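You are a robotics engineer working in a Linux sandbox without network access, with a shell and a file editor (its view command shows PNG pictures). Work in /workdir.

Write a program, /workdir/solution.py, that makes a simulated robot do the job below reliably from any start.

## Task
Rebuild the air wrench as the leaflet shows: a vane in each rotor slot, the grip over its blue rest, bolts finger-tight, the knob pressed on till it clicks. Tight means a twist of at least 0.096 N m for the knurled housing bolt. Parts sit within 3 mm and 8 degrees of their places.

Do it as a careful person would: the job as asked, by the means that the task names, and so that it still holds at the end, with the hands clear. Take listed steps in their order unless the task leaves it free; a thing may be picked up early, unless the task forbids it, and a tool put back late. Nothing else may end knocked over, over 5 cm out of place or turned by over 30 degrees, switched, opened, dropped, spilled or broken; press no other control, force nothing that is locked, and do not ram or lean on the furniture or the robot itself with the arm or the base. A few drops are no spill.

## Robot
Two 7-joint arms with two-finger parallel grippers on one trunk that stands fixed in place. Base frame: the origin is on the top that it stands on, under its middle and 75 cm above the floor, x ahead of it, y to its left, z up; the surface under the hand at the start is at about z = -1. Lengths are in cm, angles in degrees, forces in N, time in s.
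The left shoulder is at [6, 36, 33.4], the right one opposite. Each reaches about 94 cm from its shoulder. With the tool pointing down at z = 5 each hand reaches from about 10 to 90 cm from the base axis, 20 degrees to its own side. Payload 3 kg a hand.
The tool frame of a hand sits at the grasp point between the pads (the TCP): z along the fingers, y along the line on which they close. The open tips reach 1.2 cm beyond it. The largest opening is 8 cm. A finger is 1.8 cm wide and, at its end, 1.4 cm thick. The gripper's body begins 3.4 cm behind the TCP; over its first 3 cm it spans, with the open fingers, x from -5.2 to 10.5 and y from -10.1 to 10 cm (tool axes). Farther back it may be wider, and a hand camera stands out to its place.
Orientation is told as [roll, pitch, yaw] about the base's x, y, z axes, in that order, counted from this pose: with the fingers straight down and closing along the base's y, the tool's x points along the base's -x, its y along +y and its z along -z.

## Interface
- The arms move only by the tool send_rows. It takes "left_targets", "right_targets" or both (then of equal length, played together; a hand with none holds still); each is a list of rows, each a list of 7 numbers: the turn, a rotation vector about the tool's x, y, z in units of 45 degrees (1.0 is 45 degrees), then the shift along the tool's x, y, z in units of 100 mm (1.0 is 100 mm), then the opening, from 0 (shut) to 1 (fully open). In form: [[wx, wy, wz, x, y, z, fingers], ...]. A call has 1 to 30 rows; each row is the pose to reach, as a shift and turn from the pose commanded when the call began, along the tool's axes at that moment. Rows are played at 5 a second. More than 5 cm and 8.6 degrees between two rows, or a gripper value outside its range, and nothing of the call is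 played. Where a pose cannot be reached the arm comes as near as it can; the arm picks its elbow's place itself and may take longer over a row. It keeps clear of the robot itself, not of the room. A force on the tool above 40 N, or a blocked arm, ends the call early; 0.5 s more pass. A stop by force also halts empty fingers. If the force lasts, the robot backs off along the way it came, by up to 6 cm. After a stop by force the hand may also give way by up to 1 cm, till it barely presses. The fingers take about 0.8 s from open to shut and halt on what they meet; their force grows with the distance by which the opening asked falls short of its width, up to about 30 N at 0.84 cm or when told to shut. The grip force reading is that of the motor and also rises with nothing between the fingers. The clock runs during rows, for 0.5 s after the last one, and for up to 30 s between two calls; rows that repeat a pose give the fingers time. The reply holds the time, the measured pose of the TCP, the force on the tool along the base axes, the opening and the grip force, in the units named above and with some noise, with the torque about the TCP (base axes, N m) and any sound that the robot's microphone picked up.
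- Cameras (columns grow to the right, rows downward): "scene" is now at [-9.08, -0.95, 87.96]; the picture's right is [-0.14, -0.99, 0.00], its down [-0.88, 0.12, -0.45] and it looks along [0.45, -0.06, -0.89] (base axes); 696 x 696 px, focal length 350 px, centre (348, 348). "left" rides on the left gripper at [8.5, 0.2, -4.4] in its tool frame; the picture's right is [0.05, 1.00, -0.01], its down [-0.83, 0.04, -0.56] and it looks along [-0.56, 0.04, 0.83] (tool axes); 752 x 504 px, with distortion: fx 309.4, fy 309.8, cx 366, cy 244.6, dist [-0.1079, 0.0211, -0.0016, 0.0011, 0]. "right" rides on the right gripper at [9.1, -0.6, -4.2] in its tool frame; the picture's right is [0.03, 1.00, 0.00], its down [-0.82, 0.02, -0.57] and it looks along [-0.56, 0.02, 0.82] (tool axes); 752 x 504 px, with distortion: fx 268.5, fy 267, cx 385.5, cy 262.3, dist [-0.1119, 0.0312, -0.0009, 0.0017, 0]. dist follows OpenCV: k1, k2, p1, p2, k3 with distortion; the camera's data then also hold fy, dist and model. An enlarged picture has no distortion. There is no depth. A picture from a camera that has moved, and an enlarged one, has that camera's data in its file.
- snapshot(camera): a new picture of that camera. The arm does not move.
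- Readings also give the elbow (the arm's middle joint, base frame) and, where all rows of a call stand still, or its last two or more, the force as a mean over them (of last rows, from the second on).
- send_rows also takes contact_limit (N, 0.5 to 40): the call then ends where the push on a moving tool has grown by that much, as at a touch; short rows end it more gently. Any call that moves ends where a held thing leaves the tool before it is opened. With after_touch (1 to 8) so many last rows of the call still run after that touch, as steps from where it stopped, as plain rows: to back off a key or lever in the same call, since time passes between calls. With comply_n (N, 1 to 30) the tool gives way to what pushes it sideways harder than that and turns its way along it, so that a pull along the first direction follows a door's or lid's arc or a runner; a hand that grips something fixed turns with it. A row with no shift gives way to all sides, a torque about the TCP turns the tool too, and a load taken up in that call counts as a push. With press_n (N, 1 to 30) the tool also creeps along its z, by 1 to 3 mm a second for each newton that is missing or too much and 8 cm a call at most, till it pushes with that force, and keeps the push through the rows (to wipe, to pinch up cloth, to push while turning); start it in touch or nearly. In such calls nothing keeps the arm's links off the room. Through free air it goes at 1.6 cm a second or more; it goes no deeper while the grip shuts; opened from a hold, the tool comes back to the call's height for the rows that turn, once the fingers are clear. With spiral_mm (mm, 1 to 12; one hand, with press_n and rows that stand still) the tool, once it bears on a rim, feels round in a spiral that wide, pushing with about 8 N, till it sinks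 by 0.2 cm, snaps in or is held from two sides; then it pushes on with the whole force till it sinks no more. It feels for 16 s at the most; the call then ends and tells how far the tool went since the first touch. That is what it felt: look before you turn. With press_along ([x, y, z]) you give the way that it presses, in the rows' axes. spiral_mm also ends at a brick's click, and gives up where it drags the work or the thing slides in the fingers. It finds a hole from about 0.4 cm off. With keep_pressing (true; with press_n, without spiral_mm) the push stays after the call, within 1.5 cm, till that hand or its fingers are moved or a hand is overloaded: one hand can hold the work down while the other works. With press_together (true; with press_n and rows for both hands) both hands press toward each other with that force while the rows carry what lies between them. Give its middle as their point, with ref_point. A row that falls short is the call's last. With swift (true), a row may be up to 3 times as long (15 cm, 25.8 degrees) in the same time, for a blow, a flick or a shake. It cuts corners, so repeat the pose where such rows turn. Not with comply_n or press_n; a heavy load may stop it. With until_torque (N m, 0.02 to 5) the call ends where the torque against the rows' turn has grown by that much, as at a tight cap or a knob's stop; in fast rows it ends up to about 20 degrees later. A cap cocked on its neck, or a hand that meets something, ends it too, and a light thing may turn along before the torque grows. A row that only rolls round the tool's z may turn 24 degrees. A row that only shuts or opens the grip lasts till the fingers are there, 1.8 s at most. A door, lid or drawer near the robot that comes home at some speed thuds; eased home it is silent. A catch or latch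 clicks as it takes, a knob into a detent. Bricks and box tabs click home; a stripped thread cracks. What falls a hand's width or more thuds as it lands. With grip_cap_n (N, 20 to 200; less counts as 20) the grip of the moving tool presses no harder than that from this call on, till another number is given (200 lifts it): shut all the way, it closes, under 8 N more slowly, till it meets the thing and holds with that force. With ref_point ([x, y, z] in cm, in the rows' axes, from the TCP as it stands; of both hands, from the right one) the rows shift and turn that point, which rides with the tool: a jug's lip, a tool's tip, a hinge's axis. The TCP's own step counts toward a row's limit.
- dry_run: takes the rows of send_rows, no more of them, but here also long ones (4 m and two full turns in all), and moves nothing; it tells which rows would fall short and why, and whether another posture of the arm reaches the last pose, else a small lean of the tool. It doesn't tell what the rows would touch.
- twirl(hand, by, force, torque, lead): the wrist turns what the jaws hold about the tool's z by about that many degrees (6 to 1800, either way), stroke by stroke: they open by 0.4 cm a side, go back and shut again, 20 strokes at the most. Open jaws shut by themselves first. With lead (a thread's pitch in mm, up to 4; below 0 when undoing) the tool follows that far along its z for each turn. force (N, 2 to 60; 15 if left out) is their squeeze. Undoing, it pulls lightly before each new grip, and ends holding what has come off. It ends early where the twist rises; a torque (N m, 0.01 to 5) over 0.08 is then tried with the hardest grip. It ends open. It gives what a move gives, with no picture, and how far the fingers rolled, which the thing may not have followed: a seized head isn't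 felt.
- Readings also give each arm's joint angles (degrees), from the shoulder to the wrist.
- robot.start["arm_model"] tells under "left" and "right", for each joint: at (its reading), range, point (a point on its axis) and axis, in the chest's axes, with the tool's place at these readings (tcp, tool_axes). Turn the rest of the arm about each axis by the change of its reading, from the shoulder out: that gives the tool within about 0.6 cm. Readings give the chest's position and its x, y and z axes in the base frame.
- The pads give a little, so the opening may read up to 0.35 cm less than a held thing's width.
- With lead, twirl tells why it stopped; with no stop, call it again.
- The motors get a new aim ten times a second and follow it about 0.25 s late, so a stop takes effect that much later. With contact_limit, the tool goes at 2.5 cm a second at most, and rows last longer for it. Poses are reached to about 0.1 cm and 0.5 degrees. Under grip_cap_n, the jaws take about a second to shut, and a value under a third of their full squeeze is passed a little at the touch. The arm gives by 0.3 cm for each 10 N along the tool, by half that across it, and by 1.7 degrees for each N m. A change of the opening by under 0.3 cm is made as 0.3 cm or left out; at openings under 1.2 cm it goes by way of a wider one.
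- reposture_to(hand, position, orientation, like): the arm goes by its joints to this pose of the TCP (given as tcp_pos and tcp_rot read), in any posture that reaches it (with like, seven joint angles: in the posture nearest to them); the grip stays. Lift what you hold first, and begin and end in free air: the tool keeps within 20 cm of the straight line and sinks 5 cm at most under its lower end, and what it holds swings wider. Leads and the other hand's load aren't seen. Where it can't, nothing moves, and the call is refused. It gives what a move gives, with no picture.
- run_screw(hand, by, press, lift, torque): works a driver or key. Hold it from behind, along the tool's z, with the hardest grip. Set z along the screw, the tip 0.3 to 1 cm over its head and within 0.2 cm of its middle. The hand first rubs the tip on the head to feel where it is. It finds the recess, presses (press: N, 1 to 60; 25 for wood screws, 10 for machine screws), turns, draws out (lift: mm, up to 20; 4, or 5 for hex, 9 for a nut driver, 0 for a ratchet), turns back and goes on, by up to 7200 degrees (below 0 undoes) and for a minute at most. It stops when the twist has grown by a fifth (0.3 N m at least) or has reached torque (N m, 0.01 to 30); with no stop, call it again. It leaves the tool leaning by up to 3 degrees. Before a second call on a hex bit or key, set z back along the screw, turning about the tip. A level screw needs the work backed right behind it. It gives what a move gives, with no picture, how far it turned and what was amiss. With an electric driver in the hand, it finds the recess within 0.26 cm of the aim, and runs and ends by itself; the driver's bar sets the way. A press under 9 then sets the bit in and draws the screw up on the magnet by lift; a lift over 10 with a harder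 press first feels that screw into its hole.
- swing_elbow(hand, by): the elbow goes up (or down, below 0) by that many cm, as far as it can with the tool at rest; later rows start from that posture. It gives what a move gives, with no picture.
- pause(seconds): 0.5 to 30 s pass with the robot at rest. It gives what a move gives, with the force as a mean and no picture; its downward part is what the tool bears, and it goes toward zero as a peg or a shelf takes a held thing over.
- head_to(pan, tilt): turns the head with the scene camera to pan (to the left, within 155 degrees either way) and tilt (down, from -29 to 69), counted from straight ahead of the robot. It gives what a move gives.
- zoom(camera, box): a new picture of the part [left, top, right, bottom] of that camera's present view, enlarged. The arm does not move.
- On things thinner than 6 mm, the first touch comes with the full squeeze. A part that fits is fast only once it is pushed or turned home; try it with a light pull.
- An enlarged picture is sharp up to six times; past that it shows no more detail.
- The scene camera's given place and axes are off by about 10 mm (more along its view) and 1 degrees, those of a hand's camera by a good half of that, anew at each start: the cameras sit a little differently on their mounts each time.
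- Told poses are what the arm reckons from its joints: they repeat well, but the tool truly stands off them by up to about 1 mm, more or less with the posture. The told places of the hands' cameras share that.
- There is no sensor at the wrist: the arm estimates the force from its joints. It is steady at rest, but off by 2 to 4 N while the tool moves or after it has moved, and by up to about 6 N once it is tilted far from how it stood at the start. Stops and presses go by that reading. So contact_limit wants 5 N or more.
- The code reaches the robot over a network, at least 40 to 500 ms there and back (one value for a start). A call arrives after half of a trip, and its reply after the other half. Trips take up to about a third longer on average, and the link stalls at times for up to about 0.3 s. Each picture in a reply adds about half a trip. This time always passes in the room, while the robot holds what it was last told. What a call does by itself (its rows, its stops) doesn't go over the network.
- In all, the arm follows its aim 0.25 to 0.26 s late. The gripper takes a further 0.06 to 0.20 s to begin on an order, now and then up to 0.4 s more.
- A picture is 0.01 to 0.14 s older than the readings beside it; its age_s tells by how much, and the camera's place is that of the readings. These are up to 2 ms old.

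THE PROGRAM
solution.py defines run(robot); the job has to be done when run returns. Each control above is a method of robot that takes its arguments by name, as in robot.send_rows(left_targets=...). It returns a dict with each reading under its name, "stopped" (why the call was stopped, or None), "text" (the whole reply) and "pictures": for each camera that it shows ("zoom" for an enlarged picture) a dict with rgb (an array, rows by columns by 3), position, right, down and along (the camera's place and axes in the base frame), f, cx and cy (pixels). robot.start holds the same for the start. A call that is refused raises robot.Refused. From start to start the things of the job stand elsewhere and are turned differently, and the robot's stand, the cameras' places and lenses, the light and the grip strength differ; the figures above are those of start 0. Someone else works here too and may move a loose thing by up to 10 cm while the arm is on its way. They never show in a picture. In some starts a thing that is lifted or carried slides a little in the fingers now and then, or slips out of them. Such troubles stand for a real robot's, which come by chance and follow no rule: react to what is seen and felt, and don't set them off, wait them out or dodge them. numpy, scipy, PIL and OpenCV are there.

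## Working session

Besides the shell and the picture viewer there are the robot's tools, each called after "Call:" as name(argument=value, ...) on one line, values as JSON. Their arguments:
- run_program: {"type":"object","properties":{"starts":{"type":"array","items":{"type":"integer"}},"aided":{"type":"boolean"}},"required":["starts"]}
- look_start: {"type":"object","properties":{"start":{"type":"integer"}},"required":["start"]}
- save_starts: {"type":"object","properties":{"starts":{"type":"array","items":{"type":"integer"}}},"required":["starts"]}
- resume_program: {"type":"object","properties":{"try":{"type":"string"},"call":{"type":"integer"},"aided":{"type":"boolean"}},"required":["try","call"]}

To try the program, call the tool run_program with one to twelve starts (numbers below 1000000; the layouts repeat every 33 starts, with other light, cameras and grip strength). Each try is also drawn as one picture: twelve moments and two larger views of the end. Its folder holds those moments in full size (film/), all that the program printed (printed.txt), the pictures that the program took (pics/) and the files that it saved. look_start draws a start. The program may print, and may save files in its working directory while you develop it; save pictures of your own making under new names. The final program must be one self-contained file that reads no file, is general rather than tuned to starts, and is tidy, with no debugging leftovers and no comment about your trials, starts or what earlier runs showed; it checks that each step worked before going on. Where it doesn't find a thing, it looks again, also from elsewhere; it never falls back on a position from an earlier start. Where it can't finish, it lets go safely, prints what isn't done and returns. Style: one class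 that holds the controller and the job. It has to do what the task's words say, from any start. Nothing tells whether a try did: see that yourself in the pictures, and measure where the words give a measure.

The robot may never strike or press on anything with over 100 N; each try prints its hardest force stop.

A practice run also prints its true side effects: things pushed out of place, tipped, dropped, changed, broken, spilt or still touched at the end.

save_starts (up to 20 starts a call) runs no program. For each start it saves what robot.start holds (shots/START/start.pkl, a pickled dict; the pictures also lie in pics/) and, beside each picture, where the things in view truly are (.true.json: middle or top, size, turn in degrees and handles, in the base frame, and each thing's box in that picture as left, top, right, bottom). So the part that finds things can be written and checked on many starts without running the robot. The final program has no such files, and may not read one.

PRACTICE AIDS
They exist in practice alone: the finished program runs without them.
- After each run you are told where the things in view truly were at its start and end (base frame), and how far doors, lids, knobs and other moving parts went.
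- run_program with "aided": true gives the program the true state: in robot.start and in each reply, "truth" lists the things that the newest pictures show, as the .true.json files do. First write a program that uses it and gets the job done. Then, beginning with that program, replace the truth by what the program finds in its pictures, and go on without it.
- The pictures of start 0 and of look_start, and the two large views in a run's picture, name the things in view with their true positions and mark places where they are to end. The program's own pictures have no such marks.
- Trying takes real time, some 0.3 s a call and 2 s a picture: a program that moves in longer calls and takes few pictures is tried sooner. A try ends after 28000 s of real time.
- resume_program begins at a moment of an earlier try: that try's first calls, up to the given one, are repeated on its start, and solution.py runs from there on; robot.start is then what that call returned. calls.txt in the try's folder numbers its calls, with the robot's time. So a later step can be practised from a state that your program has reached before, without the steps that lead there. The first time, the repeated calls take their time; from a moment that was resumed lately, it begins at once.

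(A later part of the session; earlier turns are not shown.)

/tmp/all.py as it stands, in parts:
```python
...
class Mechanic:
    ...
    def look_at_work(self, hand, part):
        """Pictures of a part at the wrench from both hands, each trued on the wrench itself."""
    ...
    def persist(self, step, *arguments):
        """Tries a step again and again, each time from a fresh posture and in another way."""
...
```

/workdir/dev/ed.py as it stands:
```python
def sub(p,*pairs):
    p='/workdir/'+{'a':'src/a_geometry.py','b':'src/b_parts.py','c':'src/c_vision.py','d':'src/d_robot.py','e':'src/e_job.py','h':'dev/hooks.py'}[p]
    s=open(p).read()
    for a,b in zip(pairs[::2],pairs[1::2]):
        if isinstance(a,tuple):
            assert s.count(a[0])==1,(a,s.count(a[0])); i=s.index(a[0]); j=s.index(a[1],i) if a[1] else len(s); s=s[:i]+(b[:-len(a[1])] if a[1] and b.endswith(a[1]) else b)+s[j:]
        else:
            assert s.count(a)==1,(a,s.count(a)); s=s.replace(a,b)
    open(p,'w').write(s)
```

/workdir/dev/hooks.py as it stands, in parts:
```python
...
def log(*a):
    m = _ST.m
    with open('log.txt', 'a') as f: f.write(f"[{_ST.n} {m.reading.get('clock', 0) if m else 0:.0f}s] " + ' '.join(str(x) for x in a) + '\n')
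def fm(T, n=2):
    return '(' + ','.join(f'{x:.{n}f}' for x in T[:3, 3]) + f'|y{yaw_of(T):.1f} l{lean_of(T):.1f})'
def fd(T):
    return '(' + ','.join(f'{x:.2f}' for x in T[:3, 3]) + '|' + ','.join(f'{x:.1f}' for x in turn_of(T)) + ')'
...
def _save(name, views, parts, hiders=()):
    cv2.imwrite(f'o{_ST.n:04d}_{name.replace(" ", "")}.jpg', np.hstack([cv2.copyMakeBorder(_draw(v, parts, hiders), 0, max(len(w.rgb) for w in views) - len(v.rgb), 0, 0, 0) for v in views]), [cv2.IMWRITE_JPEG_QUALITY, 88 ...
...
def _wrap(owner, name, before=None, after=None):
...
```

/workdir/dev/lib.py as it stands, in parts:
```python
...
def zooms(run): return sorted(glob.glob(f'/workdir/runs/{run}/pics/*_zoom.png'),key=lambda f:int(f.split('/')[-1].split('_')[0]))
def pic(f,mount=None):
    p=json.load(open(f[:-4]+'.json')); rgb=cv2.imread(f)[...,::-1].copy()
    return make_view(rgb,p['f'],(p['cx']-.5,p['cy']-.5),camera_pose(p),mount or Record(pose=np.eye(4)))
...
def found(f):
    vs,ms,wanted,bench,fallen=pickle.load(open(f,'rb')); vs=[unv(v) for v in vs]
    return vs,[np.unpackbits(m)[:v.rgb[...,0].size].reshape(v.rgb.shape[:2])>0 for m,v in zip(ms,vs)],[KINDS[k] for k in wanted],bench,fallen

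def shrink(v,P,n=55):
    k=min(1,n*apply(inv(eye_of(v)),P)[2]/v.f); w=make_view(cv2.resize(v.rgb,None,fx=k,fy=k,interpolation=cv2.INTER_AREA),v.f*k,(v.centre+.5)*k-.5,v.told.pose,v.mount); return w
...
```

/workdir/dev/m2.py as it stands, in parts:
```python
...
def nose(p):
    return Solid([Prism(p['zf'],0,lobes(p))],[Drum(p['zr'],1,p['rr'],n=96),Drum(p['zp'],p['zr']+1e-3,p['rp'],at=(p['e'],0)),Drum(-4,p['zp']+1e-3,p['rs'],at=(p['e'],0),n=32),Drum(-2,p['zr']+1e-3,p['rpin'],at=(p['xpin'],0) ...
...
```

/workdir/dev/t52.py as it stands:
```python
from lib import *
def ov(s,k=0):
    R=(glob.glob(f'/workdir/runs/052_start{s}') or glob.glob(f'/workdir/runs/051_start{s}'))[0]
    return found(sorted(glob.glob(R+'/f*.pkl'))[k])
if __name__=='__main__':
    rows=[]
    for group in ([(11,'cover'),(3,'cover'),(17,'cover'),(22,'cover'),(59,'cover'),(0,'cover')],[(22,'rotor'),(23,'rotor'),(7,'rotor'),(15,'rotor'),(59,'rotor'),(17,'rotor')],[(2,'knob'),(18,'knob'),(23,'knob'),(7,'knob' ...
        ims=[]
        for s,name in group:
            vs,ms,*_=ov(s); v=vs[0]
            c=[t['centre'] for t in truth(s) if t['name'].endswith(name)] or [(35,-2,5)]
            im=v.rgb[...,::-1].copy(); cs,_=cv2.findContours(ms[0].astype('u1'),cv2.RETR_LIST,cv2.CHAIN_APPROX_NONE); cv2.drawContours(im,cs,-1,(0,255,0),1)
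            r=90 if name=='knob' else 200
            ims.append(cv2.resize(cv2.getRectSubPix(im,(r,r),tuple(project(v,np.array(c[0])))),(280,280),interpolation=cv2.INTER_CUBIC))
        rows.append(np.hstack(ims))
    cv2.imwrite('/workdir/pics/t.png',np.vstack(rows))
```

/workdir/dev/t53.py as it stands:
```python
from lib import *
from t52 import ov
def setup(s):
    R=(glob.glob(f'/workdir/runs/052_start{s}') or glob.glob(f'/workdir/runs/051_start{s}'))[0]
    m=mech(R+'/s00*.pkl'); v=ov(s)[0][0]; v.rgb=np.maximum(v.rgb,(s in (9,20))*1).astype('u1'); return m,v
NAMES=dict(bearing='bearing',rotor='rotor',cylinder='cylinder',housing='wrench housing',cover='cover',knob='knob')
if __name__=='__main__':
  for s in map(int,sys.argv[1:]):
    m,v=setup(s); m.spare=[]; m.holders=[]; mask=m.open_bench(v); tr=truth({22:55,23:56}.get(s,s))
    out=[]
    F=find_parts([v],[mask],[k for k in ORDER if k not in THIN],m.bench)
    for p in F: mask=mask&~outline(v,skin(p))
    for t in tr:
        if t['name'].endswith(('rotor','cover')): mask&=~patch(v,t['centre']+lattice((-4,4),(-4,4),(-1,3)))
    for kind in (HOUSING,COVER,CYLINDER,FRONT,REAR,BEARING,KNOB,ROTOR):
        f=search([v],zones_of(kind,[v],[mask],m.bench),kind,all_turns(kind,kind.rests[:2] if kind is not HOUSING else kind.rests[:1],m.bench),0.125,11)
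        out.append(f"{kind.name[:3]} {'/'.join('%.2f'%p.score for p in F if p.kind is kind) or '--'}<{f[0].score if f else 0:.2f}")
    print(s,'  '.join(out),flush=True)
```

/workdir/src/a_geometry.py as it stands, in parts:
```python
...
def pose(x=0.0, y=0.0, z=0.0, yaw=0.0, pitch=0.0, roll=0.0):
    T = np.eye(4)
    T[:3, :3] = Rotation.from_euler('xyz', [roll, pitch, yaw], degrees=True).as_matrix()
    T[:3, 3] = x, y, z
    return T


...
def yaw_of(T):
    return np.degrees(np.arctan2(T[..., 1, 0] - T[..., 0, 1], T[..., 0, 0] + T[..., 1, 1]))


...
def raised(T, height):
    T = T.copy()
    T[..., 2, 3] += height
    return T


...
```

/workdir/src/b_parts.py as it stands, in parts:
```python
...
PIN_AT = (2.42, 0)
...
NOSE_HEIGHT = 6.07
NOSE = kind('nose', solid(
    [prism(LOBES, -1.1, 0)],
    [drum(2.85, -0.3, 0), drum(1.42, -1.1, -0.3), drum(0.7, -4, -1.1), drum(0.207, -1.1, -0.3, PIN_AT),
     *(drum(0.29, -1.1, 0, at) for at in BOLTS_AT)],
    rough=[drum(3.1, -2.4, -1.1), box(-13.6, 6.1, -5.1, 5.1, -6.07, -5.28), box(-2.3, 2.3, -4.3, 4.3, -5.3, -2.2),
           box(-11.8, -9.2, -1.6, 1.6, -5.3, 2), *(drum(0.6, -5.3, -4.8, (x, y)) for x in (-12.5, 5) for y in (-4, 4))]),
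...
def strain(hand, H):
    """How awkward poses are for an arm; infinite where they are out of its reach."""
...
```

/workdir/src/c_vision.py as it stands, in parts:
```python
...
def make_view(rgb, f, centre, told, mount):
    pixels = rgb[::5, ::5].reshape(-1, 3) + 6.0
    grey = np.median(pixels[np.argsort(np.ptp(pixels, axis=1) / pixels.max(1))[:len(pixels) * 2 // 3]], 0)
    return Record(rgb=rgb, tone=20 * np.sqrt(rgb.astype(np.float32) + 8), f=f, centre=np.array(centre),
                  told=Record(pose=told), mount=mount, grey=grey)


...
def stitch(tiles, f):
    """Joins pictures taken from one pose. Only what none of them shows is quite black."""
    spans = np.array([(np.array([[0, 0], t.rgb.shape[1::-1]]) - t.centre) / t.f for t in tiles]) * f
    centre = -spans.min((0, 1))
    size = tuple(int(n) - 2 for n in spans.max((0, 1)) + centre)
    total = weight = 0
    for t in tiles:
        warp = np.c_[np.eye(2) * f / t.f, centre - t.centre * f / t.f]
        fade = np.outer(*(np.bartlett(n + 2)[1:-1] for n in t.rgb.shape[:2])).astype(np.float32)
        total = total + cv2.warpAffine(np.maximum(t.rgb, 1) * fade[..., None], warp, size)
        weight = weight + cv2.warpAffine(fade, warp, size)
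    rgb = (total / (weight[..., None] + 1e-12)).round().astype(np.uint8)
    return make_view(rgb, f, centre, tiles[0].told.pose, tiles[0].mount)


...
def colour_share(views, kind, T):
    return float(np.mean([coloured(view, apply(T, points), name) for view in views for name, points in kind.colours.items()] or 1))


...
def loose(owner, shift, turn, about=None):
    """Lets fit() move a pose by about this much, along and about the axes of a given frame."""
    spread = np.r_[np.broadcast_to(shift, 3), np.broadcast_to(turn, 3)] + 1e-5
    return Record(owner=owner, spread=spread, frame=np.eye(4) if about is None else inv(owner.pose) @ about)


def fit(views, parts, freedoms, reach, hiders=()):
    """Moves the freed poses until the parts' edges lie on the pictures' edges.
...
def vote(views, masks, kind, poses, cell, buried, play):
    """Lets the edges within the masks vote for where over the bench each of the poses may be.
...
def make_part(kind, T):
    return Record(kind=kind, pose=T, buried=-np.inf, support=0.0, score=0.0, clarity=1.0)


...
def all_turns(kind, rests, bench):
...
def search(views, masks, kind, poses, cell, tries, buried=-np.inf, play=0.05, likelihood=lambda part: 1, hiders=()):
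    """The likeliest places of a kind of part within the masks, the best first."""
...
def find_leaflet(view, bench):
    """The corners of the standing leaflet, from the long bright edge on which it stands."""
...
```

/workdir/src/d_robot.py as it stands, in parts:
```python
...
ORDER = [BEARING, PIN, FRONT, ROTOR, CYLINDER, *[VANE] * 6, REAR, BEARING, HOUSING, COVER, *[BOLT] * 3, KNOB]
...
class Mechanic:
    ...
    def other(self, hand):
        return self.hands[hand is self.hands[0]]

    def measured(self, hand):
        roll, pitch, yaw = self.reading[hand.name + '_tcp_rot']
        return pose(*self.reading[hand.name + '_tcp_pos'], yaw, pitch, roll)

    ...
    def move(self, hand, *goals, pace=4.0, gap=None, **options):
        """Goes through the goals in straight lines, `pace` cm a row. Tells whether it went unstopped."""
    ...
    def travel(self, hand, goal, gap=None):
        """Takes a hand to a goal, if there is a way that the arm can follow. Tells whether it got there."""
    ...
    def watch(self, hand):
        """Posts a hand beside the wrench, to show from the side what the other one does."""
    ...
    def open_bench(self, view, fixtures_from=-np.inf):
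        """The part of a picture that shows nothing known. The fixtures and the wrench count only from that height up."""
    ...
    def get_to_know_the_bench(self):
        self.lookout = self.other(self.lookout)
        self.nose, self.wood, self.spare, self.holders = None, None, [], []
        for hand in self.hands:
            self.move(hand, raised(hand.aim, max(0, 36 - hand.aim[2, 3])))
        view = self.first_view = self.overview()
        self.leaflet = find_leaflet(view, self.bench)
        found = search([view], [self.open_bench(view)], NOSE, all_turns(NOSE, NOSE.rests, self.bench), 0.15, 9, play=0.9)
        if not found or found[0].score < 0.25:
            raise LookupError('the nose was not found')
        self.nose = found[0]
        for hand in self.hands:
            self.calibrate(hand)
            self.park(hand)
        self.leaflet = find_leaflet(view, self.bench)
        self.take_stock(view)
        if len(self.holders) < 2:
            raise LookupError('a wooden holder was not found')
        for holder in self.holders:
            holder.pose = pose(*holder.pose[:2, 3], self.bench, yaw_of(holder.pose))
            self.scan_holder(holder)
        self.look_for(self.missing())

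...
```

```bash
cd /workdir/dev; export OMP_NUM_THREADS=1; cat > t58.py <<'E'
from t53 import *
for s in map(int,sys.argv[1:]):
    z=zooms(f'052_start{s}')[:16]; v=stitch([shrink(pic(f),np.array([35,0,0.])) for f in z],1100)
    m,_=setup(s); nose=m.nose; L=m.leaflet; m.nose=None; m.spare=[]; m.holders=[]; m.bench=-.5
    m.leaflet=find_leaflet(v,-.5); mask=m.open_bench(v)
    print(s,'leaflet',None if m.leaflet is None else (m.leaflet-L)[:2].round(1).tolist(),L[:2].round(1).tolist())
    for play in (0.05,0.9):
        f=search([v],[mask],NOSE,all_turns(NOSE,NOSE.rests,-0.5),0.15,9,play=play); print('  ',[(fm(p.pose),round(p.score,2)) for p in f[:2]],fm(nose.pose))
E
(python3 t58.py 17 59 22 2 12 > /tmp/a & python3 t58.py 0 11 3 15 23 7 > /tmp/b; wait); cat /tmp/a /tmp/b; head -30 ../runs/052_start17/calls.txt | cut -c1-150
```

```text
17 leaflet [[0.8, 0.9, 0.3], [1.3, 2.2, 0.3]] [[51.2, -13.3, -0.8], [47.5, 29.8, -0.8]]
   [('(15.86,5.89,5.57|y90.6 l0.3)', np.float64(0.11))] (35.59,0.22,5.22|y-94.1 l0.0)
   [('(15.62,6.04,4.15|y91.9 l0.2)', np.float64(0.12))] (35.59,0.22,5.22|y-94.1 l0.0)
59 leaflet [[0.9, -1.7, -0.3], [0.8, -0.7, -0.3]] [[58.4, -48.8, -0.2], [56.0, -5.4, -0.2]]
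   [('(37.93,-26.73,5.66|y-88.4 l1.1)', np.float64(0.6))] (37.46,-26.03,5.91|y-88.3 l0.0)
   [('(37.75,-26.39,6.47|y-88.4 l0.1)', np.float64(0.69))] (37.46,-26.03,5.91|y-88.3 l0.0)
22 leaflet [[0.5, -0.2, -0.4], [-0.4, -0.5, -0.4]] [[55.9, -15.0, -0.1], [56.5, 27.7, -0.1]]
   [('(37.39,9.79,5.52|y-94.7 l0.6)', np.float64(0.65))] (37.33,10.16,5.99|y-95.1 l0.0)
   [('(37.46,9.84,5.19|y-94.7 l0.2)', np.float64(0.66))] (37.33,10.16,5.99|y-95.1 l0.0)
2 leaflet [[0.5, 1.5, 0.1], [-0.1, 1.2, 0.1]] [[55.5, -29.5, -0.6], [51.9, 16.9, -0.6]]
   [('(37.83,-13.09,5.50|y-84.9 l0.8)', np.float64(0.65))] (37.27,-14.41,5.43|y-85.4 l0.0)
   [('(37.94,-13.20,4.97|y-85.0 l0.1)', np.float64(0.69))] (37.27,-14.41,5.43|y-85.4 l0.0)
12 leaflet [[0.7, -0.6, 0.0], [0.8, -0.3, 0.0]] [[53.5, -12.5, -0.5], [59.1, 31.6, -0.5]]
   [('(37.47,-0.17,5.60|y-96.4 l0.3)', np.float64(0.72))] (37.02,0.26,5.52|y-95.9 l0.0)
   [('(37.43,-0.17,5.80|y-96.3 l0.2)', np.float64(0.73))] (37.02,0.26,5.52|y-95.9 l0.0)
0 leaflet [[-0.3, -0.5, 0.4], [-0.0, -0.8, 0.4]] [[57.1, -28.8, -0.9], [52.4, 13.4, -0.9]]
   [('(36.33,-9.15,5.52|y-91.3 l0.5)', np.float64(0.63))] (36.39,-8.69,5.13|y-90.9 l0.0)
   [('(36.40,-9.20,5.16|y-91.3 l0.1)', np.float64(0.65))] (36.39,-8.69,5.13|y-90.9 l0.0)
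11 leaflet [[-0.2, -0.5, -0.0], [-0.3, -1.2, -0.0]] [[53.8, -11.5, -0.5], [57.1, 32.4, -0.5]]
   [('(35.71,1.77,5.44|y-92.4 l0.7)', np.float64(0.58))] (35.72,2.70,5.58|y-92.6 l0.0)
   [('(35.88,1.79,4.50|y-92.4 l0.2)', np.float64(0.74))] (35.72,2.70,5.58|y-92.6 l0.0)
3 leaflet [[-1.4, -0.8, 0.3], [-1.4, -0.8, 0.3]] [[52.6, -5.3, -0.8], [51.4, 37.2, -0.8]]
   [('(32.74,4.98,5.64|y-92.8 l0.5)', np.float64(0.58))] (34.10,5.69,5.32|y-93.0 l0.0)
   [('(32.66,4.94,6.11|y-92.7 l0.2)', np.float64(0.61))] (34.10,5.69,5.32|y-93.0 l0.0)
15 leaflet [[-1.2, -0.4, 0.4], [-0.5, -0.5, 0.4]] [[55.2, -15.0, -0.9], [50.4, 30.5, -0.9]]
   [('(34.58,0.61,5.57|y-86.0 l0.1)', np.float64(0.72))] (35.26,1.06,5.16|y-85.7 l0.0)
   [('(34.58,0.61,5.60|y-86.0 l0.1)', np.float64(0.72))] (35.26,1.06,5.16|y-85.7 l0.0)
23 leaflet [[0.5, 0.7, 0.2], [0.2, 1.5, 0.2]] [[49.7, -8.2, -0.7], [52.4, 33.9, -0.7]]
   [('(35.01,15.46,5.69|y-92.6 l1.2)', np.float64(0.48))] (34.67,14.86,5.40|y-93.1 l0.0)
   [('(34.85,15.25,6.64|y-92.6 l0.1)', np.float64(0.59))] (34.67,14.86,5.40|y-93.1 l0.0)
7 leaflet [[-0.1, -0.8, 0.1], [0.6, -1.0, 0.1]] [[58.5, -23.2, -0.6], [55.4, 21.4, -0.6]]
   [('(38.39,-9.06,5.50|y-84.8 l0.7)', np.float64(0.62)), ('(26.79,14.76,5.55|y150.6 l0.2)', np.float64(0.1))] (38.14,-8.68,5.51|y-84.1 l0.0)
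   [('(38.50,-9.13,4.99|y-84.9 l0.0)', np.float64(0.67)), ('(26.94,15.67,2.64|y149.2 l0.2)', np.float64(0.14))] (38.14,-8.68,5.51|y-84.1 l0.0)
1 1.2 s send_rows
2 2.2 s send_rows
3 2.4 s dry_run
4 7.0 s send_rows
5 7.2 s dry_run
6 10.0 s send_rows
7 10.3 s dry_run
8 13.7 s send_rows
9 17.1 s send_rows
10 17.2 s zoom
11 17.4 s zoom
12 17.5 s zoom
13 17.7 s zoom
14 17.9 s zoom
15 18.1 s zoom
16 18.3 s zoom
17 18.4 s zoom
18 18.6 s zoom
19 18.8 s zoom
20 19.0 s zoom
21 19.1 s zoom
22 19.3 s zoom
23 19.5 s zoom
24 19.7 s zoom
25 19.8 s zoom
26 20.1 s dry_run
27 23.7 s send_rows
28 27.1 s send_rows
29 31.7 s dry_run
30 34.3 s send_rows
```

```bash
cd /workdir/dev; export OMP_NUM_THREADS=1; cat > t59.py <<'E'
from t53 import *
s=17
z=zooms(f'052_start{s}')[:16]; v=stitch([shrink(pic(f),np.array([35,0,0.])) for f in z],1100)
m,_=setup(s); nose=m.nose; L=m.leaflet; m.nose=None; m.spare=[]; m.holders=[]; m.bench=-.5
m.leaflet=find_leaflet(v,-.5); mask=m.open_bench(v)
for dz in (0,-1.5,1.5):
  V=vote([v],[mask],NOSE,all_turns(NOSE,NOSE.rests,-0.5+dz),.15,-np.inf,.9)
  print([(round(a,2),fm(T,0),round(colour_share([v],NOSE,T),1)) for a,T in V[:5]])
  print([(i,round(a,2),fm(T,0),round(colour_share([v],NOSE,T),1)) for i,(a,T) in enumerate(V) if norm(T[:2,3]-nose.pose[:2,3])<2][:3])
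E
python3 t59.py
```

```text
[(0.32, '(16,6,6|y42.0 l0.0)', 0.5), (0.31, '(16,6,6|y114.0 l0.0)', 0.5), (0.31, '(16,6,6|y-30.0 l0.0)', 0.5), (0.31, '(16,6,6|y-6.0 l0.0)', 0.5), (0.31, '(16,6,6|y-150.0 l0.0)', 0.5)]
[(40, 0.29, '(36,1,6|y-96.0 l0.0)', 1.0), (43, 0.29, '(36,1,6|y24.0 l0.0)', 0.5), (61, 0.28, '(36,1,6|y144.0 l0.0)', 0.5)]
[(0.33, '(16,6,4|y42.0 l0.0)', 0.5), (0.33, '(16,6,4|y-30.0 l0.0)', 0.5), (0.33, '(16,6,4|y-150.0 l0.0)', 0.5), (0.33, '(16,6,4|y-54.0 l0.0)', 0.5), (0.33, '(16,6,4|y-6.0 l0.0)', 0.5)]
[(60, 0.24, '(37,1,4|y-96.0 l0.0)', 1.0), (61, 0.23, '(36,1,4|y144.0 l0.0)', 0.5), (62, 0.23, '(37,1,4|y24.0 l0.0)', 0.6)]
[(0.36, '(36,1,7|y24.0 l0.0)', 0.5), (0.36, '(36,1,7|y-96.0 l0.0)', 1.0), (0.35, '(36,1,7|y144.0 l0.0)', 0.5), (0.32, '(36,1,7|y30.0 l0.0)', 0.5), (0.31, '(36,1,7|y42.0 l0.0)', 0.6)]
[(0, 0.36, '(36,1,7|y24.0 l0.0)', 0.5), (1, 0.36, '(36,1,7|y-96.0 l0.0)', 1.0), (2, 0.35, '(36,1,7|y144.0 l0.0)', 0.5)]
```

```bash
cd /workdir/dev; export OMP_NUM_THREADS=1; python3 - <<'E'
from ed import sub
sub('d', "all_turns(NOSE, NOSE.rests, self.bench), 0.15, 9, play=0.9)", """all_turns(NOSE, NOSE.rests, self.bench), 0.15, 9,
                       play=0.9, likelihood=lambda part: colour_share([view], NOSE, part.pose))""",
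"""        self.nose = found[0]
""", """        self.nose = make_part(NOSE, pose(*found[0].pose[:2, 3], self.bench + NOSE_HEIGHT, yaw_of(found[0].pose)))
""")
sub('c', ("    total = weight = 0\n", "    return make_view(rgb, f, centre, tiles"), """    total, weight = np.zeros((*size[::-1], 3), np.float32), np.full(size[::-1], 1e-12, np.float32)
    for t in tiles:
        warp = np.c_[np.eye(2) * f / t.f, centre - t.centre * f / t.f]
        fade = np.outer(*(np.bartlett(n + 2)[1:-1] for n in t.rgb.shape[:2])).astype(np.float32)
        total += cv2.warpAffine(np.maximum(t.rgb, 1) * fade[..., None], warp, size)
        weight += cv2.warpAffine(fade, warp, size)
    total /= weight[..., None]
    rgb = cv2.convertScaleAbs(total)
""")
E
sed -i 's/for play in (0.05,0.9):/for play in (0.9,):/; s/play=play)/play=play,likelihood=lambda part: colour_share([v], NOSE, part.pose))/' t58.py; python3 t58.py 17 23 | grep -v leaflet; cat x8.py; cat build.py; ls ../runs/049_start21/s0[2-5]*; grep "=====" ../runs/049_start21/log.txt | head -7; sed -n 44,123p ../src/e_job.py
```

```text
   [('(35.82,1.35,7.35|y-94.3 l0.3)', np.float64(0.71)), ('(15.60,6.03,4.11|y-31.5 l0.1)', np.float64(0.06))] (35.59,0.22,5.22|y-94.1 l0.0)
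   [('(34.85,15.25,6.64|y-92.6 l0.1)', np.float64(0.49))] (34.67,14.86,5.40|y-93.1 l0.0)
def _test(m):
    global PARKING
    PARKING = PARKING[:6]
    m.persist(m.install, ORDER[len(m.placed)])
"""build.py [test file|-] [state pkl] ; build.py final"""
import sys,glob,zlib,base64
s=''.join(open(f).read() for f in sorted(glob.glob('/workdir/src/*_*.py')))
if sys.argv[1:2]!=['final']:
    s+=open('/workdir/dev/hooks.py').read()
    blob=base64.b64encode(zlib.compress(open(sys.argv[2],'rb').read())) if len(sys.argv)>2 else None
    s+=f'_BLOB={blob!r}\n'+(open(sys.argv[1]).read() if sys.argv[1:] and sys.argv[1]!='-' else 'def _test(m): m.work()\n')
    s+='''
def run(robot):
    robot = _Robot(robot)
    try: _test(_restore(robot, _BLOB) if _BLOB else Mechanic(robot))
    except Exception: log(_tb.format_exc()); print('EXC')
    log('END wall', round(_time.time() - _ST.t0), 'cpu', round(_time.process_time()))
'''
compile(s,'s','exec'); open('/workdir/solution.py','w').write(s); print(len(s.splitlines()),'lines')
../runs/049_start21/s02_317.6.pkl
../runs/049_start21/s03_388.7.pkl
../runs/049_start21/s04_457.3.pkl
../runs/049_start21/s05_528.1.pkl
[88 152s] ===== make room
[88 152s] ===== bearing 0 wall 132
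[151 241s] ===== pin 1 wall 223
[220 318s] ===== front plate 2 wall 284
[285 389s] ===== rotor 3 wall 340
[347 457s] ===== cylinder 4 wall 408
[413 528s] ===== vane 5 wall 479
    def awkwardness(self, poses, relief, drop, *gaps):
        """What each pose of a hand costs, for each arm, and by how much it has to stay higher."""
        costs = np.array([np.maximum(strain(hand, poses), np.minimum(strain(hand, raised(poses, 14)), 12)) + self.trespass(hand, poses)
                          for hand in self.hands])
        costs[:, ~upright(poses)] = np.inf
        lifts = np.zeros(len(poses))
        for k in np.array_split(np.flatnonzero(np.isfinite(costs).any(0)), 8):
            tight, near, wide = np.maximum(hand_shortfalls(relief, poses[k], *gaps), 0)
            lifts[k] = tight
            costs[:, k] += (np.where(tight > drop, np.inf, 3 * tight / (drop + 0.1))
                            + 2.5 * np.minimum(3 * (near - tight), 1) + 0.8 * np.minimum(3 * (wide - tight), 1))
        for hand, cost in zip(self.hands, costs):
            k = np.isfinite(cost)
            cost[k] += np.where(arm_shortfall(relief[0], hand, poses[k], 1) > 0, np.inf, 4 * (arm_shortfall(relief[0], hand, poses[k]) > 0))
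        return costs, lifts

    def options(self, part, goal, relief, finely=False):
        """Ways to take a part from where it is to its seat or to a place on the bench, the easiest first."""
        kind, options, picks = part.kind, [], 0
        if norm(goal[:2, 3] - self.nose.pose[:2, 3]) < 5:
            drop, period = kind.drop, kind.period or 10
        else:
            drop, period = 0.2, kind.period if kind in (HOUSING, COVER, ROTOR, VANE) else 20
        spins = np.array([pose(yaw=a) for a in range(0, 360, period)])
        outward = goal[:2, 3] - self.nose.pose[:2, 3]
        for g, G in holds(part, finely):
            pick_costs = self.awkwardness(part.pose @ G, relief, 0.3 * has_fallen(part), g.opening, g.width)[0] + g.cost
            if kind in (FRONT, REAR, CYLINDER):
                pick_costs += 0.6 * (1 + G[:, 0, 0])
            usable = np.isfinite(pick_costs).any(0)
            if not usable.any():
                continue
            G, pick_costs, picks = G[usable], pick_costs[:, usable], picks + usable.sum()
            puts, index = np.unique((goal @ spins @ G[:, None]).reshape(-1, 16).round(4) + 0, axis=0, return_inverse=True)
            puts, index = puts.reshape(-1, 4, 4), index.reshape(len(G), -1)
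            put_costs, lifts = self.awkwardness(puts, relief, drop, g.opening)
            if 1 < norm(outward) < 4:
                put_costs += 0.4 * (1 + puts[:, :2, 0] @ unit(outward))
            costs = pick_costs[:, :, None] + put_costs[:, index]
            options += [Record(cost=costs[h, i, s], hand=self.hands[h], grip=g, hold=G[i], spin=spins[s], lie=part.pose,
                               pick=part.pose @ G[i], put=puts[index[i, s]], lift=lifts[index[i, s]])
                        for h, i, s in np.argwhere(np.isfinite(costs))]
        if picks < 10 and len(options) < 10 * len(spins) and not finely:
            return self.options(part, goal, narrowly(relief), finely=True)
        return sorted(options, key=lambda option: option.cost)

    def approach(self, way, relief):
        return [*self.routes(way.hand, way.hand.aim, standoff(way.pick), relief)[0], way.pick]

    def plan(self, part, path, finely=False):
        """The easiest of those ways that the arm can truly follow."""
        relief = self.relief([part])
        options = [o for T in either_way_up(part)
                   for o in self.options(make_part(part.kind, T), path[-1], narrowly(relief) if finely else relief, finely)]
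        if not options:
            return None
        options.sort(key=lambda o: o.cost + 2 * sum(o.hand is way.hand and alike(o.pick, way.pick) for way in self.tried_ways))
        entry = path[0][2, 3] - path[-1][2, 3]
        for _ in range(40):
            if not options:
                break
            way = options[0]
            hand, other = way.hand, self.other(way.hand)
            if other.post != 'parked':
                if self.trespass(hand, way.pick) > 0.2 or norm(way.pick[:2, 3] - other.shoulder[:2]) < 30:
                    self.park(other)
                else:
                    self.watch(other)
            there, put = self.approach(way, relief), raised(way.put, way.lift)
            load = Record(part=part, pose=inv(way.hold), sag=sag(part, way.grip))
            way.onward = [*self.routes(hand, way.pick, raised(put, entry + 2), relief, load)[0], put, raised(put, -1)]
            end = 'pick' if not self.in_reach(hand, there) else 'put' if not self.in_reach(hand, there + way.onward) else None
            if end is None:
                part.pose = way.lie
                return way
            options = [o for o in options if o.hand is not hand or not alike(getattr(o, end), getattr(way, end), 0.2 if finely else 0.35)]
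        return None if finely else self.plan(part, path, finely=True)

    # ------------------------------------------------------------ handling
```

```bash
cd /workdir; sed -n 35,200p src/d_robot.py; sed -n 101,225p src/b_parts.py
```

```text
    def measured(self, hand):
        roll, pitch, yaw = self.reading[hand.name + '_tcp_rot']
        return pose(*self.reading[hand.name + '_tcp_pos'], yaw, pitch, roll)

    def rows(self, hand, poses):
        steps = inv(hand.aim) @ np.array(poses)
        turns = turn_of(steps)
        for before, turn in zip(turns, turns[1:]):
            if norm(turn - before) > 180:
                turn -= 360 * unit(turn)
        rows = np.c_[turns * TOOL_AXES / 45, steps[:, :3, 3] * TOOL_AXES / 10, [hand.gap / 8] * len(steps)]
        return {hand.name + '_targets': rows.tolist()}

    def send(self, hand, poses, **options):
        self.reading = self.robot.send_rows(**self.rows(hand, poses), **options)
        hand.aim = self.measured(hand) if self.reading['stopped'] else poses[-1]
        hand.post = None
        self.clicked |= any(sound in str(self.reading.get('heard')) for sound in ('snap', 'click'))

    def move(self, hand, *goals, pace=4.0, gap=None, **options):
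        """Goes through the goals in straight lines, `pace` cm a row. Tells whether it went unstopped."""
        hand.gap = hand.gap if gap is None else min(gap, 8.0)
        poses, at = [], hand.aim
        for goal in goals:
            step = inv(at) @ goal
            count = int(max(norm(step[:3, 3]) / pace, norm(turn_of(step)) / min(8, 4 * pace))) + 1
            poses += [between(at, goal, (k + 1) / count) for k in range(count)]
            at = goal
        poses.append(at)
        for chunk in np.array_split(poses, len(poses) // 21 + 1):
            self.send(hand, chunk, **options)
            now = self.measured(hand)
            lag = inv(hand.aim) @ now
            if self.reading['stopped'] or 'leant on' in self.reading['text'] or norm(lag[:3, 3]) > 0.8 or norm(turn_of(lag)) > 3:
                hand.aim = now
                return False
        hand.aim = between(hand.aim, now, 0.5 if norm(lag[:3, 3]) < 0.2 else 1)
        return True

    def steady(self, hand, goal, tip):
        """Brings the hand to the goal so that a point that it carries is exactly in place.

        The arm leaves out very small steps, so it is sent a little away and back.
        """
        self.move(hand, goal, pace=1)
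        for allowed in np.linspace(0.025, 0.06, 8):
            if miss(self.measured(hand), goal, tip) < allowed:
                break
            self.move(hand, pose(0.2, 0.2, 0.3) @ goal @ pose(yaw=0.8, pitch=0.8, roll=0.8), goal)

    def push(self, hand, goal, force, step=0.2, wiggles=(), beyond=0.0):
        """Feels its way down to the goal, or that far beyond it, with that force at most. Tells how far above the goal it ends.

        The arm is springy, so its lag tells the force. Under load it also gives outward, which the aim makes up for.
        Where it is held up, it goes round in a small circle at each of the loads in `wiggles`.
        """
        start, inward, circles = hand.aim, unit(hand.shoulder[:2] - goal[:2, 3]), 0
        depth, sunk, gone = start[2, 3] - goal[2, 3], 0.0, 0.0
        idle = self.reading[hand.name + '_ft_force'][2]
        while gone < depth + beyond - 0.06:
            load = max((sunk - gone) / GIVE - 1, self.reading[hand.name + '_ft_force'][2] - idle - 5, 0)
            if circles < len(wiggles) and load > wiggles[circles] and gone < depth - 0.2:
                aim, centre, radius = hand.aim, pose(*hand.aim[:3, 3]), 0.2 if circles else 0.12
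                circling = [centre @ pose(*polar(radius, 90 * k), yaw=1.5 * (-1) ** k) @ inv(centre) @ aim for k in range(9)]
                self.send(hand, [*np.repeat(circling, 2, 0), aim, aim])
                circles += 1
            elif load < force - 1:
                sunk += np.clip(min(depth + beyond - gone, (force - load) * GIVE + 0.1), 0.1,
                                step if load < 8 and gone < depth - 1 else min(step, 0.16))
                aim = pose(*inward * load * OUTWARD_GIVE) @ between(start, goal, min(gone + step, depth) / depth)
                aim[2, 3] = start[2, 3] - sunk
                self.send(hand, [aim, aim])
            else:
                break
            gone = start[2, 3] - self.measured(hand)[2, 3]
            if self.reading['stopped']:
                return depth - gone
            if self.reading.get('heard'):
                break
        if sunk - gone > 0.12:
            self.send(hand, [between(start, goal, gone / depth)] * 2)
        return depth - gone

    def known(self):
        return [self.nose, *self.holders, *self.placed, *self.spare] if self.nose else []

    def relief(self, without=(), coming=()):
        """The heights of all that stands on the bench, widened by each of the margins."""
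        heights = np.full(MAP_SIZE, self.bench + (11 if self.wood is None else 0), np.float32)
        x, y = np.indices(MAP_SIZE) * MAP_CELL + MAP_CORNER[:, None, None]
        from_arm = np.hypot(np.maximum(x - 6, 0), abs(y) - 36)
        heights[from_arm < 10.3] = 16
        heights[(x > 73) | (from_arm < 6.5) | ((x < 6) & (abs(y) < 5.5))] = WALL
        heights[(x < 16) & (abs(abs(y) - 36) < 10) & (heights < 0.2)] = 0.2
        if self.leaflet is not None:
            foot, other_foot = self.leaflet[:2]
            along = unit(other_foot - foot)
            side = (x - foot[0]) * along[0] + (y - foot[1]) * along[1]
            back = (x - foot[0]) * along[1] - (y - foot[1]) * along[0]
            under, depth = (side > 0.6) & (side < norm(other_foot - foot) - 0.6), norm(self.leaflet[4] - foot)
            heights[under] = np.maximum(heights[under], self.bench + 2.8 * np.minimum(back, depth - back)[under])
        if self.wood is not None:
            stamp(heights, self.wood)
        for part in [*self.known(), *coming]:
            if all(part is not gone for gone in without):
                stamp(heights, skin(part))
        heights = cv2.morphologyEx(heights, cv2.MORPH_CLOSE, np.ones((3, 3)))
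        return [grow(heights, margin / MAP_CELL) for margin in MARGINS]

    def routes(self, hand, start, goal, relief, load=None):
        """Lists of waypoints that go up, over or round all that is in the way, and down; the best first."""
        ends = []
        for H in (start, goal):
            x, y = H[:2, 3] - hand.shoulder[:2]
            about = wrist_state(hand, H)[2] + (H is hand.aim) * hand.side * (self.reading[hand.name + '_joint angles'][6] + 45) / 2
            ends.append([np.hypot(x, y), np.degrees(np.arctan2(y, x)), about + wrap(yaw_of(H) - about),
                         *turn_of(H @ pose(yaw=-yaw_of(H)))])
        bulk = [finger_points(1, 4.5, 8), PALM_POINTS]
        if load:
            bulk.append(apply(load.pose, load.part.kind.shape.skin))
        bulk, share = thinned(np.vstack(bulk), 1.1), np.linspace(0, 1, 41)
        things = np.where(relief[-1] < WALL, relief[-1], self.bench)
        radius, bearing = np.linspace(*ends, len(share)).T[:2]
        round_base = hand.shoulder[:2] + np.transpose(polar(radius, bearing))
        stride = 4 if norm(goal[:2, 3] - start[:2, 3]) + abs(ends[1][2] - ends[0][2]) / 5 > 40 else 8
        routes = []
        for turning in (share, 2 * share, 2 * share - 1, 3 * share - 1):
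            arc = np.array([twist((0, 0, 0), lean) @ pose(yaw=yaw) for _, _, yaw, *lean
                            in ends[0] + np.outer(np.clip(turning, 0, 1), np.subtract(ends[1], ends[0]))])
            for bulge in ((0, 0), (10, 0), (20, 0), (-10, 0), (0, -8 * hand.side), (0, 8 * hand.side)):
                arc[:, :2, 3], arc[:, 2, 3] = round_base + np.outer(np.sin(np.pi * share), bulge), 0
                walled = shortfall(relief[-1], arc, bulk) > WALL / 2
                needed = shortfall(things, arc, bulk) + (1.5 + load.sag if load else 2.5)
                needed = np.maximum(needed, 10 + arm_shortfall(things, hand, raised(arc, 10)))
                needed[[0, -1]] = np.maximum(needed[[0, -1]], (start[2, 3], goal[2, 3]))
                needed = maximum_filter1d(needed, 2 * stride - 1)
                arc[:, 2, 3] = np.minimum(np.maximum.accumulate(needed), np.maximum.accumulate(needed[::-1])[::-1])
                cost = (norm(np.diff(arc[:, :3, 3], axis=0), axis=1).sum() / 10 + arc[:, 2, 3].mean() / 5 + 3 * walled.sum()
                        + np.minimum(strain(hand, arc), 60).mean() + abs(turning - share).max() / 3)
                routes.append((cost, [*arc[::stride].copy(), goal]))
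        return [waypoints for _, waypoints in sorted(routes, key=lambda route: route[0])]

    def in_reach(self, hand, poses):
        return 'every row is in reach' in self.robot.dry_run(**self.rows(hand, poses))['text']

    def travel(self, hand, goal, gap=None):
        """Takes a hand to a goal, if there is a way that the arm can follow. Tells whether it got there."""
        load = hand.load
        for waypoints in self.routes(hand, hand.aim, goal, self.relief([load and load.part]), load)[:3]:
            if self.in_reach(hand, waypoints):
                if gap not in (None, hand.gap):
                    self.move(hand, waypoints[0])
                arrived = self.move(hand, waypoints[0], *waypoints[:-1], *waypoints[-2:], gap=gap, pace=3.5 if load else 4.5)
                if load:
                    self.check_grip(hand)
                return arrived
        return False

    def park(self, hand, unwind=False):
        """Takes a hand out of the way of the other one. To unwind is to take an easy posture there."""
        goal = pose(*hand.shoulder[:2] + polar(47, self.parking * hand.side), 40, (self.parking - 20) * hand.side)
        if not ((hand.post == 'parked' and not unwind) or self.travel(hand, goal, gap=None if hand.load else 8)) or unwind:
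            self.move(hand, raised(hand.aim, max(0, 36 - hand.aim[2, 3])))
            self.reading = self.robot.reposture_to(hand=hand.name, position=goal[:3, 3].tolist(), orientation=[0, 0, float(yaw_of(goal))],
                                                   like=[-self.parking, -10, 0, 120, 0, 65, -20])
            hand.aim = self.measured(hand)
def thinned(points, grain):
    """One point for each cell of that size: the lowest."""
    points = points[np.argsort(points[:, 2])]
    return points[np.unique((points / grain).round(), axis=0, return_index=True)[1]]


FINGER_POINTS = np.array([(x, y, z) for x in np.linspace(-0.9, 0.9, 7) for z in np.arange(-1.2, 3.4, 0.4)
                          for y in np.linspace(0, np.interp(z, (-1.2, 0.6, 2.6), (1.45, 1.6, 2.7)), 6)])
PALM_POINTS = np.vstack([
    lattice(np.linspace(-1.85, 1.85, 7), np.linspace(-10.2, 10.2, 35), 3.5),
    [(side * (1.85 + (z - 3.5) * (0.23 - 0.011 * abs(y))), y, z) for side in (-1, 1) for y in np.linspace(-10.2, 10.2, 27) for z in range(4, 11)],
    lattice(np.linspace(3, 5.25, 4), np.linspace(-1.7, 1.7, 7), (4.4, 5.6, 6.8, 8.1)),
    apply(pose(-9.35, 0, 6.55, pitch=-34), lattice(*[np.linspace(-1.4, 1.4, 5)] * 3)), line((-8.3, 0, 6.8), (-3, 0, 8.8))[:, :3],
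    lattice(np.linspace(-3.8, 3.8, 7), range(-9, -3), 11),
    *(circle(min(z / 2.4, 5.8), z)[::4, :3] for z in range(11, 34, 3))])
ARM_POINTS = np.vstack([*(apply(pose(y=y, roll=90), ring(5.3, 0)[::5]) for y in range(-5, 14, 3)),
                        *(apply(pose(x, 1, pitch=90), ring(6.5, 0)[::5]) for x in range(8, 27, 4))])
SLIDES = sorted(lattice((0, -0.6, 0.6), (0, -0.6, 0.6, -1.2, 1.2, -1.8), np.arange(-45, 46, 9)),
                key=lambda slide: norm(slide / (0.7, 0.9, 14)))


def finger_points(*gaps):
    one = np.vstack([FINGER_POINTS + (0, gap / 2, 0) for gap in gaps])
    return np.vstack([one, one * (1, -1, 1)])


def grip(at, width, bite, yaws=None, cost=0.0, skew=0):
    """A pinch about a point of the part, or a height on its axis. That point lies `bite` above the fingertips."""
    return Record(at=at if np.ndim(at) else (0, 0, at), width=width, bite=bite, yaws=yaws, cost=cost, skew=skew,
                  opening=np.clip(width + 0.9 + abs(skew) / 21, 1.4, 8))


def askew(heights, width, bite, yaws=None):
    """Pinches of a thin lying part, also aslant: it swings into line as the fingers close, if they stand upright."""
    return [grip(at, width, bite, yaws, number / 4 + abs(skew) / 20, skew)
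            for number, at in enumerate(heights) for skew in (0, -16, 16, -33, 33, -50, 50)]


def handling(kind, drop, rim, *grips, fallen):
    """drop: from how high over its seat the part may be let go. rim: how far off its axis it may be pressed."""
    kind.drop, kind.rim, kind.grips, kind.fallen_grips = drop, rim, grips, fallen


ENDS, FACES, EDGES = 'ends', (0, 180), (90, 270)
handling(PIN, 0.3, 0, grip(4.6, 0.4, 1.0), grip(5.95, 0.4, 0.75, cost=1),
         fallen=[*askew((5.6, 4.5, 3.3), 0.4, 0.2), grip(3.3, 6.6, 0.2, ENDS, 3)])
handling(BEARING, 0.62, 0, grip(0.66, 2.8, 0.13), fallen=[grip(0.4, 2.8, 0.3), grip(0.4, 0.8, 0.3, ENDS)])
handling(FRONT, 0.7, 1.4, grip(0.55, 5.6, 0.25), fallen=[grip(0.4, 5.6, 0.5), grip(0.4, 0.8, -1, ENDS)])
handling(ROTOR, 0.3, 0, grip(5.6, 4, 0.8), grip(7.5, 1.17, 0.7, cost=0.5),
         fallen=[grip(5.6, 4, 1.1), grip(4.3, 4, 1.1, cost=0.5), grip(7.4, 1.17, 0.9, cost=0.5), grip(1, 1.17, 0.8, cost=1),
                 grip(4.3, 4, 0.5, cost=2)])
handling(CYLINDER, 0.3, 2.6, grip(3.6, 5.6, 0.8), fallen=[grip(3.2, 5.6, 1), grip(2.2, 4.4, 0, ENDS)])
handling(VANE, 3.1, 0.4, *(grip((x, 0, 3.85), 0.25, 0.45, FACES) for x in (-0.4, 0.4)),
         fallen=[grip(3.9, 1, 0.125, EDGES), *askew((3.2, 2.15), 1, 0.125, (*EDGES, 84, 96, 264, 276)),
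                 grip(2.15, 4.3, 0.125, ENDS, 1), grip(3.8, 0.25, 0.45, FACES), grip(2.15, 0.25, 0.3, FACES)])
handling(REAR, 0.3, 1.6, grip(1.27, 3.7, 0.33), grip(0.52, 5.6, 0.28, cost=0.3), fallen=[grip(0.4, 5.6, 0.7), grip(1.2, 3.7, 0.4)])
handling(HOUSING, 1.3, 3.2, grip((-4.9, 0, 4.4), 3, 0.9, (180,)), grip((-4.9, 0, 4.4), 3, 0.9, (0,), cost=5),
         grip((-3.05, 0, 6.3), 0.72, 0.33, EDGES, cost=3), grip((-3.05, 0, 6.43), 0.72, 0.33, EDGES, cost=7),
         fallen=[grip((-4.9, 0, 3.4), 3, 0.9, FACES), grip((-5.3, 0, 3.4), 4.8, 0.8, ENDS), grip((-3.05, 0, 0.3), 0.72, 0.5, EDGES, 3)])
handling(COVER, 0.1, 0, grip(1.25, 2.6, 0.38), grip(2.2, 0.8, 0.35, cost=1.5),
         fallen=[grip(1.3, 2.6, 0.4), grip(2.2, 0.8, 0.5, cost=1),
                 *(grip((*polar(0.42, a), 0.3), 7.6, 0.5, (a + 90, a + 270), 3) for a in (0, 120, 240))])
handling(BOLT, 0.5, 0, grip(9, 1.38, 0.7),
         fallen=[grip(8.9, 1.38, 0.6), *askew((6.5, 4, 1.5), 0.48, 0.25)])
handling(KNOB, 0.7, 0, grip(1, 2.35, 0.6), fallen=[grip(0.8, 2.35, 0.7), grip(0.8, 1.6, 0.6, ENDS, 1)])


def has_fallen(part):
    return lean_of(part.pose) > 20


def either_way_up(part):
    """The poses that a part may be said to have: both ends of some parts are alike."""
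    poses = [part.pose, part.pose @ pose(z=part.kind.height, roll=180)]
    return [T for T in poses if lean_of(T) < 110] if part.kind.reversible else poses[:1]


def holds(part, finely=False):
    """Ways in which a hand fits on the part from above: for each grip, poses of the hand in the part's frame."""
    up = part.pose[2, :3]
    all_tilts = range(-60, 61, 5) if finely or has_fallen(part) else (0, 10, -10, 20, -20, 30, -30, 45, -45, 55, -55)
    for g, fallen in [(g, False) for g in part.kind.grips] + [(g, True) for g in part.kind.fallen_grips if has_fallen(part)]:
        tilts = (0,) if g.skew else all_tilts
        shifts = [pose(*shift) for shift in lattice((0, -0.3, 0.3), 0, (0, 0.3)[:1 + (g.bite > 0.55)])][:None if finely else 1]
        if g.yaws is ENDS:
            turned = [pose(*g.at, roll=roll) for roll in (-90, 90)]
        else:
            level = has_fallen(part) * np.degrees(np.arctan2(up[1], up[0]))
            turned = [pose(*g.at, yaw) for yaw in g.yaws or level + np.arange(0, 360, 5 if finely else 10)]
        if fallen:
            turned = [T @ pose(pitch=np.degrees(np.arctan2(up @ T[:3, 0], up @ T[:3, 2]))) @ pose(yaw=g.skew) for T in turned]
            tilted = [pose(z=-g.bite, pitch=tilt) @ shift @ pose(-np.clip(tilt / 20, -0.9, 0.9), 0, 1.2)
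                      for tilt in tilts for shift in ([np.eye(4)] if tilt else [pose(x) for x in (0, -0.6, 0.6)])]
        else:
            tilted = [pose(pitch=tilt) @ shift @ pose(-0.4 * np.sign(tilt) * (g.bite < 0.42), 0, 1.2 - g.bite)
                      for tilt in tilts for shift in shifts]
            tilted += [pose(pitch=tilt) @ pose(-0.9, 0, 1.2) for tilt in (50, 55, 58, 61) if finely]
        poses = (np.array(turned)[:, None] @ tilted).reshape(-1, 4, 4)
        bulk = np.vstack([finger_points(g.opening if g.skew else g.width + 0.3), PALM_POINTS[::3] - (0, 0, 0.3)])
        yield g, np.reshape([T for T in poses[upright(part.pose @ poses)] if not part.kind.shape.has(apply(T, bulk)).any()], (-1, 4, 4))


def upright(poses):
    return (lean_of(poses) < 62) & (abs(poses[:, 2, 1]) < 0.5)


def squared(held, g):
    """How a part comes to lie in the hand as the flat pads close on it."""
    if g.yaws is ENDS:
        across = held[:3, 2]
    else:
        across = held[:3, :3] @ pose(yaw=g.yaws[0])[:3, 1] if g.yaws else unit((0, 1, 0) - held[1, 2] * held[:3, 2])
    pinch = apply(held, g.at)
    return twist(pinch * (1, 0, 1), np.degrees(np.cross(across, (0, np.sign(across[1]), 0)))) @ pose(*-pinch) @ held


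def sag(part, g):
    """How far a lying part may swing down when it is lifted by one end."""
    reach = norm(part.kind.shape.skin - g.at, axis=1)
    return has_fallen(part) * (norm(part.kind.shape.skin.mean(0) - g.at) > 1) * min(reach.max() - 1, 8)


def standoff(grasp):
    return raised(grasp @ pose(z=4), 2)
```

```bash
cd /workdir/dev; cat > x14.py <<'E'
def _knock(m, a, k):
    nose = m.nose.pose
    cands = [(hand, nose @ pose(*PIN_AT, 6.2, a), flip) for hand in m.hands for flip in (0, 180)]
    hand, F, flip = min(cands, key=lambda c: strain(c[0], c[1] @ pose(yaw=c[2])))
    m.watch(m.other(hand))
    A, B = (F @ pose(x, yaw=flip) for x in (-2, k - 1.1))
    if m.travel(hand, raised(A, 5), gap=0):
        m.move(hand, A, pace=0.5); m.move(hand, B, pace=0.1, contact_limit=14)
        log('NOTE knock', a, k, fd(inv(B) @ m.measured(hand)), m.reading[hand.name + '_ft_force'])
        m.move(hand, A, raised(A, 6), pace=1); m.move(hand, hand.aim, gap=6)
        _pin(m, hand, 'knocked')
def _pin(m, hand, what):
    pin = m.placed[1]; keep = pin.pose
    views, hiders, _ = m.look_at_work(hand, pin)
    starts = [m.nose.pose @ pose(*PIN_AT, -1.1, 0, p, r) for p in range(-12, 13, 3) for r in range(-12, 13, 3)]
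    best = []
    for pin.pose in starts: fit(views, [pin], [loose(pin, 0, 3)], 0.3, hiders); best.append((pin.support, pin.pose))
    s, pin.pose = max(best, key=lambda b: b[0]); _save(what, views, [pin], hiders)
    log('NOTE pin', what, fd(inv(m.nose.pose) @ pin.pose), round(s, 2)); pin.pose = keep
_wrap(Mechanic, 'pinch', after=lambda h, b, s, *a: _pin(s, h, 'pinched'))
def _test(m):
    global PARKING
    PARKING = PARKING[:4]
    rng = np.random.default_rng(int(abs(m.reading['right_tcp_pos'][0]) * 100))
    m.persist(m.get_to_know_the_bench); m.persist(m.make_room)
    skip = rng.integers(2, 4)
    for n, kind in enumerate(ORDER[:6]):
        if n in (2, 3, 4) and n != skip: _knock(m, int(rng.choice((-100, -80, 80, 100)) if n == 4 else rng.integers(0, 360)), round(rng.uniform(0.6, 1.1), 1))
        m.persist(m.install, kind)
E
python3 build.py x14.py
```

```text
2292 lines
```

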